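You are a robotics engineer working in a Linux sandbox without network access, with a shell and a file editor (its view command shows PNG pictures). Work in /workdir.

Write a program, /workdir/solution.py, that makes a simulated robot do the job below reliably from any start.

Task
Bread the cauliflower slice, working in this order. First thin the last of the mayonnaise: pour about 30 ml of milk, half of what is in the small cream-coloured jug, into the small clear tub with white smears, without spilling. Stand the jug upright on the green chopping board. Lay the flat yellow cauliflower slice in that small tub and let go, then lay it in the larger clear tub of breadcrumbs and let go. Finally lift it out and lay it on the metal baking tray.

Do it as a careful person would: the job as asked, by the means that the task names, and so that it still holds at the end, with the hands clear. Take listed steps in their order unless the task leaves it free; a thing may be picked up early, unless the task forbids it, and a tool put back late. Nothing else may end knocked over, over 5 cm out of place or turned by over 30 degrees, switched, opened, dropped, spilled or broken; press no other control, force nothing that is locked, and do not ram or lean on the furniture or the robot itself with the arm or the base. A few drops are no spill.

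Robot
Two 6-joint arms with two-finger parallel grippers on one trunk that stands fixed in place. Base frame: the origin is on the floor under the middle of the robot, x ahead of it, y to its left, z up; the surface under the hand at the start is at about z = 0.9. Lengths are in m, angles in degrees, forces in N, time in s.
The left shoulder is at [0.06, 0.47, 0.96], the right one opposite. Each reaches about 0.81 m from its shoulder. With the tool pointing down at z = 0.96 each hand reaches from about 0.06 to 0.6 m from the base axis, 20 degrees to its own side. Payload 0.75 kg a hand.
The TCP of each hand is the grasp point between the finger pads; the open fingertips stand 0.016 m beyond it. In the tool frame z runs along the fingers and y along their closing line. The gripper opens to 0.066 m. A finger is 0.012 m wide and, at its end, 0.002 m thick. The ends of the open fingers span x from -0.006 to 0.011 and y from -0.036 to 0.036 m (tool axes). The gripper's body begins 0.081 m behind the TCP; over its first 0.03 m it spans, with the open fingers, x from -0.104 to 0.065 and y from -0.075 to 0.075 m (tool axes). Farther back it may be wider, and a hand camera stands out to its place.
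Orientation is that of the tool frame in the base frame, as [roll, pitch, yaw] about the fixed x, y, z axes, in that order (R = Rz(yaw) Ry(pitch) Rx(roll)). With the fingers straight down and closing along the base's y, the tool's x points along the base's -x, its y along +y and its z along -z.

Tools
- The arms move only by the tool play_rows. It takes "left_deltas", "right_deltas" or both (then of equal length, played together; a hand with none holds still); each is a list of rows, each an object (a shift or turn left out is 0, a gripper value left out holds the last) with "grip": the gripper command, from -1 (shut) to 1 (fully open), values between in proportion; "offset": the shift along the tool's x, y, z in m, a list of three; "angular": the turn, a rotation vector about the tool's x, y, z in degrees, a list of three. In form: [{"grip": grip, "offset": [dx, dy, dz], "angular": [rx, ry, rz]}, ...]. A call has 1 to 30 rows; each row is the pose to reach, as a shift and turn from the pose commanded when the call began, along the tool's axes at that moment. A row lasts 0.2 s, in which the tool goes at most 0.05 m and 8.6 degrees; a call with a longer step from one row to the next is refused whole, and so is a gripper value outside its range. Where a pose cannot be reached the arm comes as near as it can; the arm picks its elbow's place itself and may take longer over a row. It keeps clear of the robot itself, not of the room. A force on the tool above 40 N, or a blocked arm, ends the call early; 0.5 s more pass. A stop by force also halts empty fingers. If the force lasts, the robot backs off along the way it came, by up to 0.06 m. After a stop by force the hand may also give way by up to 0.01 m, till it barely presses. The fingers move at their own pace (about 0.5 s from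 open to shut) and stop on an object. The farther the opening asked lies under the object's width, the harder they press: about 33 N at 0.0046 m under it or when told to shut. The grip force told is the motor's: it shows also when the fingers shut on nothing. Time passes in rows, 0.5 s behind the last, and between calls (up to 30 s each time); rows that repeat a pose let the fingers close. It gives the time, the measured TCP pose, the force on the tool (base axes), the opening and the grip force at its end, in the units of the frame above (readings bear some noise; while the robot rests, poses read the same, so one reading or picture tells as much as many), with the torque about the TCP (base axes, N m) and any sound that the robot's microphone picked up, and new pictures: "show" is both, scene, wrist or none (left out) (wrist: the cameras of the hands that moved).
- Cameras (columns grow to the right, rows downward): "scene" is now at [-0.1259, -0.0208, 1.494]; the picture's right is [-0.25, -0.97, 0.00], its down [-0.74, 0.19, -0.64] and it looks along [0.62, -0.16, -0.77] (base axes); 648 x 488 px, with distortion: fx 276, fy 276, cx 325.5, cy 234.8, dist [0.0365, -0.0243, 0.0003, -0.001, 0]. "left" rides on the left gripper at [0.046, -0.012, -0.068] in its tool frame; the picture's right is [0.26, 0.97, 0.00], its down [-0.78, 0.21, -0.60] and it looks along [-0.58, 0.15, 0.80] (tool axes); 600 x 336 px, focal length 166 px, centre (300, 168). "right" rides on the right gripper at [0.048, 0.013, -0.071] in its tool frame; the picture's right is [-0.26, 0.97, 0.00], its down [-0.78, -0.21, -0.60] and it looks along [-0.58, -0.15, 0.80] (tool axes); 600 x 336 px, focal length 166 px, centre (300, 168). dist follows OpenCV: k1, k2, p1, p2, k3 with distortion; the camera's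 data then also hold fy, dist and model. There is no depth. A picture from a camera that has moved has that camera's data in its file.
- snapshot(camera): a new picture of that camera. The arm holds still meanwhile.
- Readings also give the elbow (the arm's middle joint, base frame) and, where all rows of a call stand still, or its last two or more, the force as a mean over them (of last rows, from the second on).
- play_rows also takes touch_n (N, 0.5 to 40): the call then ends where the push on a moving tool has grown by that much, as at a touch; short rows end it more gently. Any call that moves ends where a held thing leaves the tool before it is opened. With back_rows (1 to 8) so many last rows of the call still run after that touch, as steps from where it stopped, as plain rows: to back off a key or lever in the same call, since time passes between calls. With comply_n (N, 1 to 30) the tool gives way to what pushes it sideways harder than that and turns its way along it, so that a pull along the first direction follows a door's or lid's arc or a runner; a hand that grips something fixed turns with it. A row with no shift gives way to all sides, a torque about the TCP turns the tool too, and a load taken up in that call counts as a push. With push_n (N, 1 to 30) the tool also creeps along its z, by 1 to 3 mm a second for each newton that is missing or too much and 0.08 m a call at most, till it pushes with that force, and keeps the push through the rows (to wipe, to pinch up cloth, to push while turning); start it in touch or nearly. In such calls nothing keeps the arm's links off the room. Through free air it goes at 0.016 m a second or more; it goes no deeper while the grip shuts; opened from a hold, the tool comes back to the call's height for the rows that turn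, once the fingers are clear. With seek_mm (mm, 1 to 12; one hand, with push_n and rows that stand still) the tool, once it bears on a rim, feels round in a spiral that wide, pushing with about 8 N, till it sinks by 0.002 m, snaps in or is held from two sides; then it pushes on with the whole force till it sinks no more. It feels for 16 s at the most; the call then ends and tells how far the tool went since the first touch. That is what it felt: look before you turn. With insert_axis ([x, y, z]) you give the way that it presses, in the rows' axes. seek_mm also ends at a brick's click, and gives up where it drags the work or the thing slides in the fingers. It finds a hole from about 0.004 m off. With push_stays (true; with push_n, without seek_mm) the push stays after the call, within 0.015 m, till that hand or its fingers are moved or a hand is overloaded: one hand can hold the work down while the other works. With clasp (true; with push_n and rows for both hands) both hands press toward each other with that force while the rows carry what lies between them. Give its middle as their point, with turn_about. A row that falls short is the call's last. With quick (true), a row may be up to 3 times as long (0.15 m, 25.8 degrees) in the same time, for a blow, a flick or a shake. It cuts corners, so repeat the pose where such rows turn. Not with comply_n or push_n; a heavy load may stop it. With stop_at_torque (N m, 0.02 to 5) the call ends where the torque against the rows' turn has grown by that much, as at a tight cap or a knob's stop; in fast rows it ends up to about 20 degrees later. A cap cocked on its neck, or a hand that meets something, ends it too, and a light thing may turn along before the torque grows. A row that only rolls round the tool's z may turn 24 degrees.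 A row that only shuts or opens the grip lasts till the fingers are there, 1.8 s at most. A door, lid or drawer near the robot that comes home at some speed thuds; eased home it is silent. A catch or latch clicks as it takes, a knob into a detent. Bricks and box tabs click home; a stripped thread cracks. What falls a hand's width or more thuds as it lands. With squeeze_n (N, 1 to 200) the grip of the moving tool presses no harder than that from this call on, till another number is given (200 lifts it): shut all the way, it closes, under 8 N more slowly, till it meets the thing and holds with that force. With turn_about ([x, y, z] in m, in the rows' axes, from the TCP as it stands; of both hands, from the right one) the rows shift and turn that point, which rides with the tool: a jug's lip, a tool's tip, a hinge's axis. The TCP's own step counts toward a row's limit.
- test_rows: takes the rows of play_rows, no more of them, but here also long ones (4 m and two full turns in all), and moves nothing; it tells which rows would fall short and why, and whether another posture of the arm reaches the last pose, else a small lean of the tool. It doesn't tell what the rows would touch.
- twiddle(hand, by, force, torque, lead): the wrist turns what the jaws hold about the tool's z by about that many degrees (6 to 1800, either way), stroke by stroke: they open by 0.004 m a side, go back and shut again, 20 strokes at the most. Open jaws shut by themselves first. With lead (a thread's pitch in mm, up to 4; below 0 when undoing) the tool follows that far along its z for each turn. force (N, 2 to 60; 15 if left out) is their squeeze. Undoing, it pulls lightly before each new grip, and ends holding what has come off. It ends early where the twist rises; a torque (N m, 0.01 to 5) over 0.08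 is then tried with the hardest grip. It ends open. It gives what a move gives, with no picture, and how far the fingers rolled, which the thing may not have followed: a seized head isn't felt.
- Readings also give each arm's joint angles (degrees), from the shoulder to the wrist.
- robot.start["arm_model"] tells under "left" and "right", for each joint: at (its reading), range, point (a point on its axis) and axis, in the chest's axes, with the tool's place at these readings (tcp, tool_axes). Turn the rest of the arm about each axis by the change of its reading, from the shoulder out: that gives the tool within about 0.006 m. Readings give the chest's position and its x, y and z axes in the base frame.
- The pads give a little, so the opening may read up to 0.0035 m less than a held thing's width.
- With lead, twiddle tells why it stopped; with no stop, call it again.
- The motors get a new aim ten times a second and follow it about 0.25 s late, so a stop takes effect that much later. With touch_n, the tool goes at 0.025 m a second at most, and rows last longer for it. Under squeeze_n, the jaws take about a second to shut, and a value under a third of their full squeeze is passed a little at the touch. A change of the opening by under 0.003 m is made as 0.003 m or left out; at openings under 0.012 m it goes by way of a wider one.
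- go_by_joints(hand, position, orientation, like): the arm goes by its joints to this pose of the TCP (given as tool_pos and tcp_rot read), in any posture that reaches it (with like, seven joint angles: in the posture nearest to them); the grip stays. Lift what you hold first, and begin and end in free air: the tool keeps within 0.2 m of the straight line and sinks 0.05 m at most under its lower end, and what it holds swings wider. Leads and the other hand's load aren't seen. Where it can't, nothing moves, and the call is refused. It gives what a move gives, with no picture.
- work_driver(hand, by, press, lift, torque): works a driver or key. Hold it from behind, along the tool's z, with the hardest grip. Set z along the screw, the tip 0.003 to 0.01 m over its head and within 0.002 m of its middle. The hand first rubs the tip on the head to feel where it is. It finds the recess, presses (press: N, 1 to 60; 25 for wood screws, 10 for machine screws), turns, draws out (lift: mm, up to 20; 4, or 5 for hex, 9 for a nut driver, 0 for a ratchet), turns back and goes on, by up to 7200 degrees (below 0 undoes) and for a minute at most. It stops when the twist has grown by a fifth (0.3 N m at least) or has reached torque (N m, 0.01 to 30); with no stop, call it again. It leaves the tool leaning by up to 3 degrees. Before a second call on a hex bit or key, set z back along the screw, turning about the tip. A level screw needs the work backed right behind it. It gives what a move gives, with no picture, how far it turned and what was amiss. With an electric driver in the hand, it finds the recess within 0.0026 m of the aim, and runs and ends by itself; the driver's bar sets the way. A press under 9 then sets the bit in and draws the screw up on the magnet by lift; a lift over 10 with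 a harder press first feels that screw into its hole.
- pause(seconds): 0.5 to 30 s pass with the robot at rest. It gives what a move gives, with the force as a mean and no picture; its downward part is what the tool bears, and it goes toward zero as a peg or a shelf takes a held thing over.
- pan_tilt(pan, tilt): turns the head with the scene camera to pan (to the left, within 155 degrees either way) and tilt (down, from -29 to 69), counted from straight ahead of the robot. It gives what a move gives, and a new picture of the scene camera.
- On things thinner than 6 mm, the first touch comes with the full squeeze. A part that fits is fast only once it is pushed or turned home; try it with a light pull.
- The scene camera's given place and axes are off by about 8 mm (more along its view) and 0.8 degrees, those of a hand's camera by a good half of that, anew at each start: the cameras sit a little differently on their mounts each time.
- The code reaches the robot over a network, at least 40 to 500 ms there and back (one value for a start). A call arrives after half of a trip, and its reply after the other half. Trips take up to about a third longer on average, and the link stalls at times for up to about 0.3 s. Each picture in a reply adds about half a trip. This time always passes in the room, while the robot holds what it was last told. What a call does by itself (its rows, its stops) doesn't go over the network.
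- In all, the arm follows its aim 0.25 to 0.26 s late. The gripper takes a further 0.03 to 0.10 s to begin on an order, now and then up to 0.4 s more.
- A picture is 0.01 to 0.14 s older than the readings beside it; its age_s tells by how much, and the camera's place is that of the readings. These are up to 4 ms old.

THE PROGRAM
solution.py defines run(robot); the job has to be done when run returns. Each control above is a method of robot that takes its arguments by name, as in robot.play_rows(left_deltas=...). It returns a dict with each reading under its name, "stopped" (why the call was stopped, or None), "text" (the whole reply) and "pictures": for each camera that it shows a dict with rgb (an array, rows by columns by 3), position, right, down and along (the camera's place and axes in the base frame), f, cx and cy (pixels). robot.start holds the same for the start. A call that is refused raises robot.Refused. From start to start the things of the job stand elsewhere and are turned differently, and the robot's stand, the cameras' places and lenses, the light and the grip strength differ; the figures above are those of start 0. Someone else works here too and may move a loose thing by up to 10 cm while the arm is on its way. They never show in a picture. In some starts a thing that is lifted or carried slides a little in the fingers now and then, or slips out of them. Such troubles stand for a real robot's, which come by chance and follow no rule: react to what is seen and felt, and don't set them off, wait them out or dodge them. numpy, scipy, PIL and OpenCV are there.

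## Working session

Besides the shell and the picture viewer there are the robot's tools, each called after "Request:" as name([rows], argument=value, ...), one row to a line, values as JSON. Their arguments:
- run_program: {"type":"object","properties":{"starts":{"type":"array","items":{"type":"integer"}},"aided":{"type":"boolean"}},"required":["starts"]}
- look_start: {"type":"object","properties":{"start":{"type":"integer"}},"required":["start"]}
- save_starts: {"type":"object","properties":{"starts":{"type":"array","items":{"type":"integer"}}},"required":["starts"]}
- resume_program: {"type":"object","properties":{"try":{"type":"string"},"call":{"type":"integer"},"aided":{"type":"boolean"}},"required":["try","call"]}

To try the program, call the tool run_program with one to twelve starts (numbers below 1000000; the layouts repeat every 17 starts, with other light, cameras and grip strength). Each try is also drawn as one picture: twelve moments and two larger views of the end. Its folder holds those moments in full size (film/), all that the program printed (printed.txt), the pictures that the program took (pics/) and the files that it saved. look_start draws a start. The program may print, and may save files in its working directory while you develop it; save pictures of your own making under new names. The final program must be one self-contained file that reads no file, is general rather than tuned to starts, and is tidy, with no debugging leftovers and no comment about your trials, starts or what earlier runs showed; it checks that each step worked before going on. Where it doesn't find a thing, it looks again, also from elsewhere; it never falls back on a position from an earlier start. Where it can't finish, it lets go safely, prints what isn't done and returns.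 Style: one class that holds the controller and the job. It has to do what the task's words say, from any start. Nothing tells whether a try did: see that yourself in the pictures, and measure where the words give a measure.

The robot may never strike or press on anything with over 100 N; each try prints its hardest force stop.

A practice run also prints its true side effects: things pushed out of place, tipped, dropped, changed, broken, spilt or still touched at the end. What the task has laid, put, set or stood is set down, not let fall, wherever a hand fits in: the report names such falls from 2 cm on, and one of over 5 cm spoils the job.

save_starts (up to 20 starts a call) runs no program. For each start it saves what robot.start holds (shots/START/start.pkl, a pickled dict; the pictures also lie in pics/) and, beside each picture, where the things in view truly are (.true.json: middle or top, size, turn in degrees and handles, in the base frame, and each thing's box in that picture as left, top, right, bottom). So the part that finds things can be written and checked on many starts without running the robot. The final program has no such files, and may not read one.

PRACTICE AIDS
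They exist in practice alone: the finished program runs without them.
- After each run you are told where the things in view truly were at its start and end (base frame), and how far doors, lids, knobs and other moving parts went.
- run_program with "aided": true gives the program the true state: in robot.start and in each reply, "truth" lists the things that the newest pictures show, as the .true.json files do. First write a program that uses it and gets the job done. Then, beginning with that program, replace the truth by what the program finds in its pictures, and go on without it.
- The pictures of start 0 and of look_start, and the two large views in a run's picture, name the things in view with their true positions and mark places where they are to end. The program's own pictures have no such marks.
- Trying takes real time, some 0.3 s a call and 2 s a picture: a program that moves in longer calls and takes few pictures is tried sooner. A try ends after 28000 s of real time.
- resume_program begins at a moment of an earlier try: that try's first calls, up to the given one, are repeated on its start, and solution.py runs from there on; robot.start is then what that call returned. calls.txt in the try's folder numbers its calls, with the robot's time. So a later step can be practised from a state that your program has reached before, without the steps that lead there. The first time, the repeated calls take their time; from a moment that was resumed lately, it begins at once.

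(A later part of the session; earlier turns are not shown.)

Request:
run_program(starts=[72,73,74,75,76,77,78,79,81,83,84,88], aided=true)

```text
start 72: the program ran to its end; ended at 335 s after 211 calls; force stops 0; side effects: none; picture: runs/042_start72/film.png
truly, at the start (base frame, m): milk jug middle [0.518, -0.04, 0.95], turned 0.0 degrees; mayonnaise tub middle [0.42, -0.17, 0.92], turned -90.0 degrees; chopping board top [0.401, 0.266, 0.907], turned 33.0 degrees; narrow cauliflower slice middle [0.356, 0.004, 0.908], turned 146.0 degrees; mayo tub top [0.42, -0.17, 0.904], turned -90.0 degrees; crumb tub top [0.343, -0.407, 0.904], turned 80.0 degrees; tray top [0.67, -0.25, 0.904], turned -90.0 degrees; crumb tub middle [0.343, -0.407, 0.926], turned 80.0 degrees; chopping board middle [0.401, 0.266, 0.903], turned 33.0 degrees; top right drawer unit drawer middle [0.459, -0.4, 0.781], slid to 0.0 (shut 0.0, open 0.475); baking tray middle [0.67, -0.25, 0.909], turned -90.0 degrees
truly, at the end (base frame, m): milk jug middle [0.37, 0.208, 0.957], turned 59.0 degrees; mayonnaise tub middle [0.418, -0.171, 0.92], turned -91.0 degrees; chopping board top [0.401, 0.266, 0.907], turned 33.0 degrees; narrow cauliflower slice middle [0.627, -0.352, 0.912], turned 7.0 degrees; mayo tub top [0.418, -0.171, 0.904], turned -91.0 degrees; crumb tub top [0.343, -0.407, 0.904], turned 80.0 degrees; tray top [0.67, -0.25, 0.904], turned -90.0 degrees; crumb tub middle [0.343, -0.407, 0.926], turned 80.0 degrees; chopping board middle [0.401, 0.266, 0.903], turned 33.0 degrees
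truly, parts that move: top right drawer unit drawer slides from 0 (shut) to 475 (open) mm: 0 at the start, 0 to 0 on the way, 0 at the end; second right drawer unit drawer slides from 0 (shut) to 475 (open) mm: 0 at the start, 0 to 0 on the way, 0 at the end; right base cupboard door turns from 0 (shut) to 108 (open) degrees: 0 at the start, 0 to 0 on the way, 0 at the end
111.2 first drop 75.6 fill 58 last 82.5
287.8 STOP stopped in row 6 (right hand): the held thing left the tool; the commanded pose is now the measured one [-0.8, -1.6, -0.9] 0.0425 [  4. -31. 131.  15.  62. -28.]
287.8 MISHAP the slice is not in the fingers

start 73: the program ran to its end; ended at 333 s after 205 calls; force stops 0; side effects: none; picture: runs/042_start73/film.png
truly, at the start (base frame, m): milk jug middle [0.568, -0.14, 0.95], turned 0.0 degrees; mayonnaise tub middle [0.419, -0.281, 0.92], turned 177.0 degrees; chopping board top [0.403, 0.205, 0.907], turned 82.0 degrees; narrow cauliflower slice middle [0.338, -0.113, 0.908], turned -108.0 degrees; mayo tub top [0.419, -0.281, 0.904], turned 177.0 degrees; crumb tub top [0.383, -0.527, 0.904], turned -1.0 degrees; tray top [0.72, -0.35, 0.904], turned -90.0 degrees; crumb tub middle [0.383, -0.527, 0.926], turned -1.0 degrees; chopping board middle [0.403, 0.205, 0.903], turned 82.0 degrees
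truly, at the end (base frame, m): milk jug middle [0.417, 0.165, 0.957], turned 62.0 degrees; mayonnaise tub middle [0.419, -0.28, 0.92], turned 177.0 degrees; chopping board top [0.403, 0.205, 0.907], turned 82.0 degrees; narrow cauliflower slice middle [0.682, -0.455, 0.912], turned 179.0 degrees; mayo tub top [0.419, -0.28, 0.904], turned 177.0 degrees; crumb tub top [0.386, -0.525, 0.904], turned -1.0 degrees; tray top [0.72, -0.35, 0.904], turned -90.0 degrees; crumb tub middle [0.386, -0.525, 0.926], turned -1.0 degrees
truly, parts that move: top right drawer unit drawer slides from 0 (shut) to 475 (open) mm: 0 at the start, 0 to 0 on the way, 0 at the end; second right drawer unit drawer slides from 0 (shut) to 475 (open) mm: 0 at the start, 0 to 0 on the way, 0 at the end; right base cupboard door turns from 0 (shut) to 108 (open) degrees: 0 at the start, 0 to 0 on the way, 0 at the end; third right drawer unit drawer slides from 0 (shut) to 475 (open) mm: 0 at the start, 0 to 0 on the way, 0 at the end
126.2 first drop 75.2 fill 60 last 82.0

start 74: the program ran to its end; ended at 301 s after 196 calls; force stops 0; side effects: none; picture: runs/042_start74/film.png
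truly, at the start (base frame, m): milk jug middle [0.518, -0.19, 0.95], turned 0.0 degrees; mayonnaise tub middle [0.353, -0.295, 0.92], turned 177.0 degrees; chopping board top [0.397, 0.147, 0.907], turned 65.0 degrees; narrow cauliflower slice middle [0.271, -0.118, 0.908], turned -70.0 degrees; mayo tub top [0.353, -0.295, 0.904], turned 177.0 degrees; crumb tub top [0.36, -0.551, 0.904], turned -121.0 degrees; tray top [0.67, -0.4, 0.904], turned -90.0 degrees; crumb tub middle [0.36, -0.551, 0.926], turned -121.0 degrees; kitchen scale tare button middle [0.534, 0.705, 0.919], slid to -0.0 (shut 0.0, open 0.002); chopping board middle [0.397, 0.147, 0.903], turned 65.0 degrees; top right drawer unit drawer middle [0.459, -0.55, 0.781], slid to 0.0 (shut 0.0, open 0.475)
truly, at the end (base frame, m): milk jug middle [0.425, 0.165, 0.957], turned 61.0 degrees; mayonnaise tub middle [0.353, -0.296, 0.92], turned 177.0 degrees; chopping board top [0.397, 0.147, 0.907], turned 65.0 degrees; narrow cauliflower slice middle [0.637, -0.465, 0.912], turned -180.0 degrees; mayo tub top [0.353, -0.296, 0.904], turned 177.0 degrees; crumb tub top [0.361, -0.55, 0.904], turned -121.0 degrees; tray top [0.67, -0.4, 0.904], turned -90.0 degrees; crumb tub middle [0.361, -0.55, 0.926], turned -121.0 degrees; kitchen scale tare button middle [0.534, 0.705, 0.919], slid to -0.0 (shut 0.0, open 0.002); top right drawer unit drawer middle [0.459, -0.55, 0.781], slid to 0.0 (shut 0.0, open 0.475); top left drawer unit drawer middle [0.457, 0.7, 0.78], slid to 0.0 (shut 0.0, open 0.475)
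truly, parts that move: kitchen scale tare button slides from 0 (shut) to 2 (open) mm: -0 at the start, -0 to -0 on the way, -0 at the end; top right drawer unit drawer slides from 0 (shut) to 475 (open) mm: 0 at the start, 0 to 0 on the way, 0 at the end; top left drawer unit drawer slides from 0 (shut) to 475 (open) mm: 0 at the start, 0 to 0 on the way, 0 at the end; second right drawer unit drawer slides from 0 (shut) to 475 (open) mm: 0 at the start, 0 to 0 on the way, 0 at the end; right base cupboard door turns from 0 (shut) to 108 (open) degrees: 0 at the start, 0 to 0 on the way, 0 at the end
121.2 first drop 75.4 fill 59 last 82.2

start 75: the program ran to its end; ended at 368 s after 212 calls; force stops 0; side effects: none; picture: runs/042_start75/film.png
truly, at the start (base frame, m): milk jug middle [0.568, -0.14, 0.95], turned 0.0 degrees; mayonnaise tub middle [0.376, -0.294, 0.92], turned 179.0 degrees; chopping board top [0.441, 0.23, 0.907], turned 162.0 degrees; narrow cauliflower slice middle [0.36, -0.097, 0.908], turned 66.0 degrees; mayo tub top [0.376, -0.294, 0.904], turned 179.0 degrees; crumb tub top [0.381, -0.521, 0.904], turned 9.0 degrees; tray top [0.72, -0.35, 0.904], turned -90.0 degrees; crumb tub middle [0.381, -0.521, 0.926], turned 9.0 degrees; chopping board middle [0.441, 0.23, 0.903], turned 162.0 degrees
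truly, at the end (base frame, m): milk jug middle [0.338, 0.217, 0.957], turned 70.0 degrees; mayonnaise tub middle [0.375, -0.293, 0.92], turned 179.0 degrees; narrow cauliflower slice middle [0.687, -0.454, 0.912], turned 0.0 degrees; mayo tub top [0.375, -0.293, 0.904], turned 179.0 degrees; crumb tub top [0.381, -0.523, 0.904], turned 9.0 degrees; tray top [0.72, -0.35, 0.904], turned -90.0 degrees; crumb tub middle [0.381, -0.523, 0.926], turned 9.0 degrees; kitchen scale tare button middle [0.584, 0.755, 0.919], slid to -0.0 (shut 0.0, open 0.002)
truly, parts that move: kitchen scale tare button slides from 0 (shut) to 2 (open) mm: -0 at the start, -0 to -0 on the way, -0 at the end; top right drawer unit drawer slides from 0 (shut) to 475 (open) mm: 0 at the start, 0 to 0 on the way, 0 at the end; second right drawer unit drawer slides from 0 (shut) to 475 (open) mm: 0 at the start, 0 to 0 on the way, 0 at the end; right base cupboard door turns from 0 (shut) to 108 (open) degrees: 0 at the start, 0 to 0 on the way, 0 at the end; third right drawer unit drawer slides from 0 (shut) to 475 (open) mm: 0 at the start, 0 to 0 on the way, 0 at the end
133.3 first drop 75.5 fill 58 last 82.4
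316.4 STOP stopped in row 6 (right hand): the held thing left the tool; the commanded pose is now the measured one [2.3, 0.7, 0.8] 0.0324 [ -2. -13. 128. -15.  49.  46.]
316.4 MISHAP the slice is not in the fingers

start 76: the program ran to its end; ended at 306 s after 195 calls; force stops 0; side effects: none; picture: runs/042_start76/film.png
truly, at the start (base frame, m): milk jug middle [0.568, -0.09, 0.95], turned 0.0 degrees; mayonnaise tub middle [0.496, -0.221, 0.92], turned -180.0 degrees; chopping board top [0.438, 0.248, 0.907], turned -155.0 degrees; narrow cauliflower slice middle [0.33, -0.052, 0.908], turned -93.0 degrees; mayo tub top [0.496, -0.221, 0.904], turned -180.0 degrees; crumb tub top [0.402, -0.524, 0.904], turned -94.0 degrees; tray top [0.72, -0.3, 0.904], turned -90.0 degrees; crumb tub middle [0.402, -0.524, 0.926], turned -94.0 degrees; chopping board middle [0.438, 0.248, 0.903], turned -155.0 degrees; top right drawer unit drawer middle [0.509, -0.45, 0.781], slid to 0.0 (shut 0.0, open 0.475)
truly, at the end (base frame, m): milk jug middle [0.396, 0.196, 0.957], turned 55.0 degrees; mayonnaise tub middle [0.495, -0.224, 0.92], turned -179.0 degrees; chopping board top [0.438, 0.248, 0.907], turned -155.0 degrees; narrow cauliflower slice middle [0.682, -0.405, 0.912], turned -175.0 degrees; mayo tub top [0.495, -0.224, 0.904], turned -179.0 degrees; crumb tub top [0.405, -0.522, 0.904], turned -94.0 degrees; tray top [0.72, -0.3, 0.904], turned -90.0 degrees; crumb tub middle [0.405, -0.522, 0.926], turned -94.0 degrees; kitchen scale tare button middle [0.584, 0.805, 0.919], slid to -0.0 (shut 0.0, open 0.002)
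truly, parts that move: top right drawer unit drawer slides from 0 (shut) to 475 (open) mm: 0 at the start, 0 to 0 on the way, 0 at the end; kitchen scale tare button slides from 0 (shut) to 2 (open) mm: -0 at the start, -0 to -0 on the way, -0 at the end; second right drawer unit drawer slides from 0 (shut) to 475 (open) mm: 0 at the start, 0 to 0 on the way, 0 at the end; right base cupboard door turns from 0 (shut) to 108 (open) degrees: 0 at the start, 0 to 0 on the way, 0 at the end; third right drawer unit drawer slides from 0 (shut) to 475 (open) mm: 0 at the start, 0 to 0 on the way, 0 at the end
106.6 first drop 75.0 fill 61 last 81.8
178.9 MISHAP the slice is not where it was

start 77: the program ran to its end; ended at 287 s after 192 calls; force stops 0; side effects: none; picture: runs/042_start77/film.png
truly, at the start (base frame, m): milk jug middle [0.518, -0.14, 0.95], turned 0.0 degrees; mayonnaise tub middle [0.424, -0.279, 0.92], turned 173.0 degrees; chopping board top [0.488, 0.159, 0.907], turned 2.0 degrees; narrow cauliflower slice middle [0.283, -0.084, 0.908], turned -25.0 degrees; mayo tub top [0.424, -0.279, 0.904], turned 173.0 degrees; crumb tub top [0.332, -0.525, 0.904], turned 173.0 degrees; tray top [0.67, -0.35, 0.904], turned -90.0 degrees; crumb tub middle [0.332, -0.525, 0.926], turned 173.0 degrees; chopping board middle [0.488, 0.159, 0.903], turned 2.0 degrees
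truly, at the end (base frame, m): milk jug middle [0.424, 0.17, 0.957], turned 52.0 degrees; mayonnaise tub middle [0.422, -0.279, 0.92], turned 172.0 degrees; narrow cauliflower slice middle [0.639, -0.457, 0.912], turned 10.0 degrees; mayo tub top [0.422, -0.279, 0.904], turned 172.0 degrees; crumb tub top [0.328, -0.529, 0.904], turned 173.0 degrees; tray top [0.67, -0.35, 0.904], turned -90.0 degrees; crumb tub middle [0.328, -0.529, 0.926], turned 173.0 degrees; top right drawer unit drawer middle [0.459, -0.5, 0.781], slid to 0.0 (shut 0.0, open 0.475)
truly, parts that move: top right drawer unit drawer slides from 0 (shut) to 475 (open) mm: 0 at the start, 0 to 0 on the way, 0 at the end; second right drawer unit drawer slides from 0 (shut) to 475 (open) mm: 0 at the start, 0 to 0 on the way, 0 at the end; right base cupboard door turns from 0 (shut) to 108 (open) degrees: 0 at the start, 0 to 0 on the way, 0 at the end
110.6 first drop 75.5 fill 58 last 82.4

start 78: the program ran to its end; ended at 377 s after 212 calls; force stops 0; side effects: none; picture: runs/042_start78/film.png
truly, at the start (base frame, m): milk jug middle [0.518, -0.09, 0.95], turned 0.0 degrees; mayonnaise tub middle [0.313, -0.229, 0.92], turned 95.0 degrees; chopping board top [0.466, 0.17, 0.907], turned 6.0 degrees; narrow cauliflower slice middle [0.344, -0.036, 0.908], turned 127.0 degrees; mayo tub top [0.313, -0.229, 0.904], turned 95.0 degrees; crumb tub top [0.329, -0.487, 0.904], turned 114.0 degrees; tray top [0.67, -0.3, 0.904], turned -90.0 degrees; crumb tub middle [0.329, -0.487, 0.926], turned 114.0 degrees; chopping board middle [0.466, 0.17, 0.903], turned 6.0 degrees; top right drawer unit drawer middle [0.459, -0.45, 0.781], slid to 0.0 (shut 0.0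, open 0.475); baking tray middle [0.67, -0.3, 0.909], turned -90.0 degrees
truly, at the end (base frame, m): milk jug middle [0.395, 0.191, 0.957], turned 56.0 degrees; mayonnaise tub middle [0.31, -0.229, 0.92], turned 94.0 degrees; chopping board top [0.466, 0.17, 0.907], turned 6.0 degrees; narrow cauliflower slice middle [0.629, -0.403, 0.912], turned -1.0 degrees; mayo tub top [0.31, -0.229, 0.904], turned 94.0 degrees; crumb tub top [0.329, -0.488, 0.904], turned 114.0 degrees; tray top [0.67, -0.3, 0.904], turned -90.0 degrees; crumb tub middle [0.329, -0.488, 0.926], turned 114.0 degrees; kitchen scale tare button middle [0.534, 0.805, 0.919], slid to -0.0 (shut 0.0, open 0.002); top right drawer unit drawer middle [0.459, -0.45, 0.781], slid to 0.0 (shut 0.0, open 0.475)
truly, parts that move: top right drawer unit drawer slides from 0 (shut) to 475 (open) mm: 0 at the start, 0 to 0 on the way, 0 at the end; kitchen scale tare button slides from 0 (shut) to 2 (open) mm: -0 at the start, -0 to -0 on the way, -0 at the end; second right drawer unit drawer slides from 0 (shut) to 475 (open) mm: 0 at the start, 0 to 0 on the way, 0 at the end; right base cupboard door turns from 0 (shut) to 108 (open) degrees: 0 at the start, 0 to 0 on the way, 0 at the end
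136.3 first drop 75.5 fill 58 last 82.4
227.4 MISHAP the slice is not where it was

start 79: the program ran to its end; ended at 321 s after 179 calls; force stops 0; side effects: none; picture: runs/042_start79/film.png
truly, at the start (base frame, m): milk jug middle [0.518, -0.04, 0.95], turned 0.0 degrees; mayonnaise tub middle [0.42, -0.17, 0.92], turned -90.0 degrees; chopping board top [0.378, 0.273, 0.907], turned 10.0 degrees; narrow cauliflower slice middle [0.375, -0.038, 0.908], turned -171.0 degrees; mayo tub top [0.42, -0.17, 0.904], turned -90.0 degrees; crumb tub top [0.333, -0.421, 0.904], turned -2.0 degrees; tray top [0.67, -0.25, 0.904], turned -90.0 degrees; crumb tub middle [0.333, -0.421, 0.926], turned -2.0 degrees; chopping board middle [0.378, 0.273, 0.903], turned 10.0 degrees; top right drawer unit drawer middle [0.459, -0.4, 0.781], slid to 0.0 (shut 0.0, open 0.475)
truly, at the end (base frame, m): milk jug middle [0.318, 0.233, 0.957], turned 63.0 degrees; mayonnaise tub middle [0.419, -0.171, 0.92], turned -90.0 degrees; chopping board top [0.378, 0.273, 0.907], turned 10.0 degrees; narrow cauliflower slice middle [0.634, -0.352, 0.912], turned -168.0 degrees; mayo tub top [0.419, -0.171, 0.904], turned -90.0 degrees; crumb tub top [0.332, -0.418, 0.904], turned -1.0 degrees; tray top [0.67, -0.25, 0.904], turned -90.0 degrees; crumb tub middle [0.332, -0.418, 0.926], turned -1.0 degrees; kitchen scale tare button middle [0.534, 0.855, 0.919], slid to -0.0 (shut 0.0, open 0.002); chopping board middle [0.378, 0.273, 0.903], turned 10.0 degrees
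truly, parts that move: top right drawer unit drawer slides from 0 (shut) to 475 (open) mm: 0 at the start, 0 to 0 on the way, 0 at the end; kitchen scale tare button slides from 0 (shut) to 2 (open) mm: -0 at the start, -0 to -0 on the way, -0 at the end; second right drawer unit drawer slides from 0 (shut) to 475 (open) mm: 0 at the start, 0 to 0 on the way, 0 at the end; right base cupboard door turns from 0 (shut) to 108 (open) degrees: 0 at the start, 0 to 0 on the way, 0 at the end
118.5 first drop 74.5 fill 63 last 81.3

start 81: the program ran to its end; ended at 356 s after 204 calls; force stops 0; side effects: none; picture: runs/042_start81/film.png
truly, at the start (base frame, m): milk jug middle [0.518, -0.04, 0.95], turned 0.0 degrees; mayonnaise tub middle [0.405, -0.182, 0.92], turned -4.0 degrees; chopping board top [0.358, 0.309, 0.907], turned -176.0 degrees; narrow cauliflower slice middle [0.39, -0.009, 0.908], turned -106.0 degrees; mayo tub top [0.405, -0.182, 0.904], turned -4.0 degrees; crumb tub top [0.342, -0.428, 0.904], turned 54.0 degrees; tray top [0.67, -0.25, 0.904], turned -90.0 degrees; chopping board middle [0.358, 0.309, 0.903], turned -176.0 degrees; crumb tub middle [0.342, -0.428, 0.926], turned 54.0 degrees; top right drawer unit drawer middle [0.459, -0.4, 0.781], slid to 0.0 (shut 0.0, open 0.475)
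truly, at the end (base frame, m): milk jug middle [0.271, 0.253, 0.957], turned 67.0 degrees; mayonnaise tub middle [0.404, -0.184, 0.92], turned -4.0 degrees; chopping board top [0.358, 0.309, 0.907], turned -176.0 degrees; narrow cauliflower slice middle [0.631, -0.349, 0.912], turned -170.0 degrees; mayo tub top [0.404, -0.184, 0.904], turned -4.0 degrees; crumb tub top [0.343, -0.425, 0.904], turned 54.0 degrees; tray top [0.67, -0.25, 0.904], turned -90.0 degrees; crumb tub middle [0.343, -0.425, 0.926], turned 54.0 degrees; chopping board middle [0.358, 0.309, 0.903], turned -176.0 degrees
truly, parts that move: top right drawer unit drawer slides from 0 (shut) to 475 (open) mm: 0 at the start, 0 to 0 on the way, 0 at the end; kitchen scale tare button slides from 0 (shut) to 2 (open) mm: -0 at the start, -0 to -0 on the way, -0 at the end; second right drawer unit drawer slides from 0 (shut) to 475 (open) mm: 0 at the start, 0 to 0 on the way, 0 at the end; right base cupboard door turns from 0 (shut) to 108 (open) degrees: 0 at the start, 0 to 0 on the way, 0 at the end
137.5 first drop 75.8 fill 57 last 82.7

start 83: the program ran to its end; ended at 368 s after 183 calls; force stops 0; side effects: none; picture: runs/042_start83/film.png
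truly, at the start (base frame, m): milk jug middle [0.518, -0.04, 0.95], turned 0.0 degrees; mayonnaise tub middle [0.421, -0.179, 0.92], turned 171.0 degrees; chopping board top [0.373, 0.325, 0.907], turned -164.0 degrees; narrow cauliflower slice middle [0.283, 0.017, 0.908], turned 148.0 degrees; mayo tub top [0.421, -0.179, 0.904], turned 171.0 degrees; crumb tub top [0.373, -0.466, 0.904], turned 91.0 degrees; tray top [0.67, -0.25, 0.904], turned -90.0 degrees; chopping board middle [0.373, 0.325, 0.903], turned -164.0 degrees; crumb tub middle [0.373, -0.466, 0.926], turned 91.0 degrees; baking tray middle [0.67, -0.25, 0.909], turned -90.0 degrees
truly, at the end (base frame, m): milk jug middle [0.285, 0.252, 0.957], turned 64.0 degrees; mayonnaise tub middle [0.417, -0.182, 0.92], turned 171.0 degrees; chopping board top [0.373, 0.325, 0.907], turned -164.0 degrees; narrow cauliflower slice middle [0.631, -0.349, 0.912], turned 7.0 degrees; mayo tub top [0.417, -0.182, 0.904], turned 171.0 degrees; crumb tub top [0.377, -0.469, 0.904], turned 91.0 degrees; tray top [0.67, -0.25, 0.904], turned -90.0 degrees; crumb tub middle [0.377, -0.469, 0.926], turned 91.0 degrees; chopping board middle [0.373, 0.325, 0.903], turned -164.0 degrees
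truly, parts that move: kitchen scale tare button slides from 0 (shut) to 2 (open) mm: -0 at the start, -0 to -0 on the way, -0 at the end; top right drawer unit drawer slides from 0 (shut) to 475 (open) mm: 0 at the start, 0 to 0 on the way, 0 at the end; second right drawer unit drawer slides from 0 (shut) to 475 (open) mm: 0 at the start, 0 to 0 on the way, 0 at the end; right base cupboard door turns from 0 (shut) to 108 (open) degrees: 0 at the start, 0 to 0 on the way, 0 at the end
133.3 first drop 75.2 fill 60 last 82.1

start 84: the program ran to its end; ended at 292 s after 189 calls; force stops 0; side effects: none; picture: runs/042_start84/film.png
truly, at the start (base frame, m): milk jug middle [0.518, -0.09, 0.95], turned 0.0 degrees; mayonnaise tub middle [0.376, -0.236, 0.92], turned -10.0 degrees; chopping board top [0.403, 0.25, 0.907], turned 99.0 degrees; narrow cauliflower slice middle [0.388, -0.055, 0.908], turned -74.0 degrees; mayo tub top [0.376, -0.236, 0.904], turned -10.0 degrees; crumb tub top [0.354, -0.568, 0.904], turned -91.0 degrees; tray top [0.67, -0.3, 0.904], turned -90.0 degrees; chopping board middle [0.403, 0.25, 0.903], turned 99.0 degrees; crumb tub middle [0.354, -0.568, 0.926], turned -91.0 degrees; top right drawer unit drawer middle [0.459, -0.45, 0.781], slid to 0.0 (shut 0.0, open 0.475); baking tray middle [0.67, -0.3, 0.909], turned -90.0 degrees
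truly, at the end (base frame, m): milk jug middle [0.403, 0.192, 0.957], turned 51.0 degrees; mayonnaise tub middle [0.374, -0.239, 0.92], turned -10.0 degrees; chopping board top [0.403, 0.25, 0.907], turned 99.0 degrees; narrow cauliflower slice middle [0.63, -0.401, 0.912], turned -174.0 degrees; mayo tub top [0.374, -0.239, 0.904], turned -10.0 degrees; crumb tub top [0.355, -0.567, 0.904], turned -91.0 degrees; tray top [0.67, -0.3, 0.904], turned -90.0 degrees; crumb tub middle [0.355, -0.567, 0.926], turned -91.0 degrees; top right drawer unit drawer middle [0.459, -0.45, 0.781], slid to 0.0 (shut 0.0, open 0.475)
truly, parts that move: top right drawer unit drawer slides from 0 (shut) to 475 (open) mm: 0 at the start, 0 to 0 on the way, 0 at the end; second right drawer unit drawer slides from 0 (shut) to 475 (open) mm: 0 at the start, 0 to 0 on the way, 0 at the end; right base cupboard door turns from 0 (shut) to 108 (open) degrees: 0 at the start, 0 to 0 on the way, 0 at the end
107.0 first drop 74.4 fill 64 last 81.2

start 88: the program ran to its end; ended at 288 s after 177 calls; force stops 0; side effects: none; picture: runs/042_start88/film.png
truly, at the start (base frame, m): milk jug middle [0.518, -0.04, 0.95], turned 0.0 degrees; mayonnaise tub middle [0.301, -0.177, 0.92], turned 111.0 degrees; chopping board top [0.348, 0.293, 0.907], turned 178.0 degrees; narrow cauliflower slice middle [0.278, 0.003, 0.908], turned -2.0 degrees; mayo tub top [0.301, -0.177, 0.904], turned 111.0 degrees; crumb tub top [0.354, -0.407, 0.904], turned -88.0 degrees; tray top [0.67, -0.25, 0.904], turned -90.0 degrees; crumb tub middle [0.354, -0.407, 0.926], turned -88.0 degrees; chopping board middle [0.348, 0.293, 0.903], turned 178.0 degrees; top right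 drawer unit drawer middle [0.459, -0.4, 0.781], slid to 0.0 (shut 0.0, open 0.475)
truly, at the end (base frame, m): milk jug middle [0.261, 0.253, 0.957], turned 66.0 degrees; mayonnaise tub middle [0.299, -0.178, 0.92], turned 111.0 degrees; chopping board top [0.348, 0.293, 0.907], turned 178.0 degrees; narrow cauliflower slice middle [0.621, -0.35, 0.912], turned 8.0 degrees; mayo tub top [0.299, -0.178, 0.904], turned 111.0 degrees; crumb tub top [0.356, -0.408, 0.904], turned -88.0 degrees; tray top [0.67, -0.25, 0.904], turned -90.0 degrees; crumb tub middle [0.356, -0.408, 0.926], turned -88.0 degrees; chopping board middle [0.348, 0.293, 0.903], turned 178.0 degrees
truly, parts that move: top right drawer unit drawer slides from 0 (shut) to 475 (open) mm: 0 at the start, 0 to 0 on the way, 0 at the end; kitchen scale tare button slides from 0 (shut) to 2 (open) mm: -0 at the start, -0 to -0 on the way, -0 at the end; second right drawer unit drawer slides from 0 (shut) to 475 (open) mm: 0 at the start, 0 to 0 on the way, 0 at the end; right base cupboard door turns from 0 (shut) to 108 (open) degrees: 0 at the start, 0 to 0 on the way, 0 at the end
103.5 first drop 74.5 fill 63 last 81.3
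```

```bash
cd /workdir && wc -l p0.py p0b.py p1.py p2.py p3.py dev.py && cat mk.sh && cat dev.py
```

```text
  361 p0.py
  162 p0b.py
  342 p1.py
  262 p2.py
  227 p3.py
   31 dev.py
 1385 total
#!/bin/bash
# dev build: ./mk.sh [extra.py]
cat p0.py p0b.py p1.py p2.py p3.py dev.py "$@" > solution.py


# ---- development only
import pickle, time
from PIL import Image
np.set_printoptions(suppress=True,linewidth=200)
LOG=open('log.txt','w')
def _note(self,*w):
    print(round(self.now['clock'],1),*w,file=LOG,flush=True)
    if w[0] in ('STOP','MISHAP','first drop'): print(round(self.now['clock'],1),*w)
    if w[0]=='==== STEP':
        pickle.dump({k:v for k,v in vars(self).items() if k!='robot'},open(f'state{w[1]}.pkl','wb')); print('   calls',CALLS[0],file=LOG)
Cook.note=_note
CALLS=[0]
class Spy:
    def __init__(s,r): s.r=r; s.start=r.start; s.Refused=r.Refused; s.last={}
    def __getattr__(s,n):
        def f(**k):
            CALLS[0]+=1; out=getattr(s.r,n)(**k)
            for t in out.get('truth') or []:
                if 'centre' in t and t['name'] in ('milk jug','mayonnaise tub','narrow cauliflower slice','crumb tub','chopping board','baking tray'):
                    v=(t['centre'],t['yaw'],t['tilt'],t['foot_top_z'])
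                    o=s.last.get(t['name'])
                    if o is None or np.abs(np.subtract(o[0],v[0])).max()>0.0025 or abs(o[1]-v[1])>2 or o[2]!=v[2]: print('      TRUE',t['name'],*v,file=LOG,flush=True); s.last[t['name']]=v
            if out.get('sound') or 'sound' in out.get('text',''): print('      SOUND',[l for l in out['text'].split('\n') if 'sound' in l],file=LOG)
            return out
        return f
def restore(robot,path):
    c=Cook.__new__(Cook); vars(c).update(pickle.load(open(path,'rb'))); c.robot=Spy(robot); c.now={**c.now,**robot.start}; return c
def run(robot):
    Cook(Spy(robot)).work()
```

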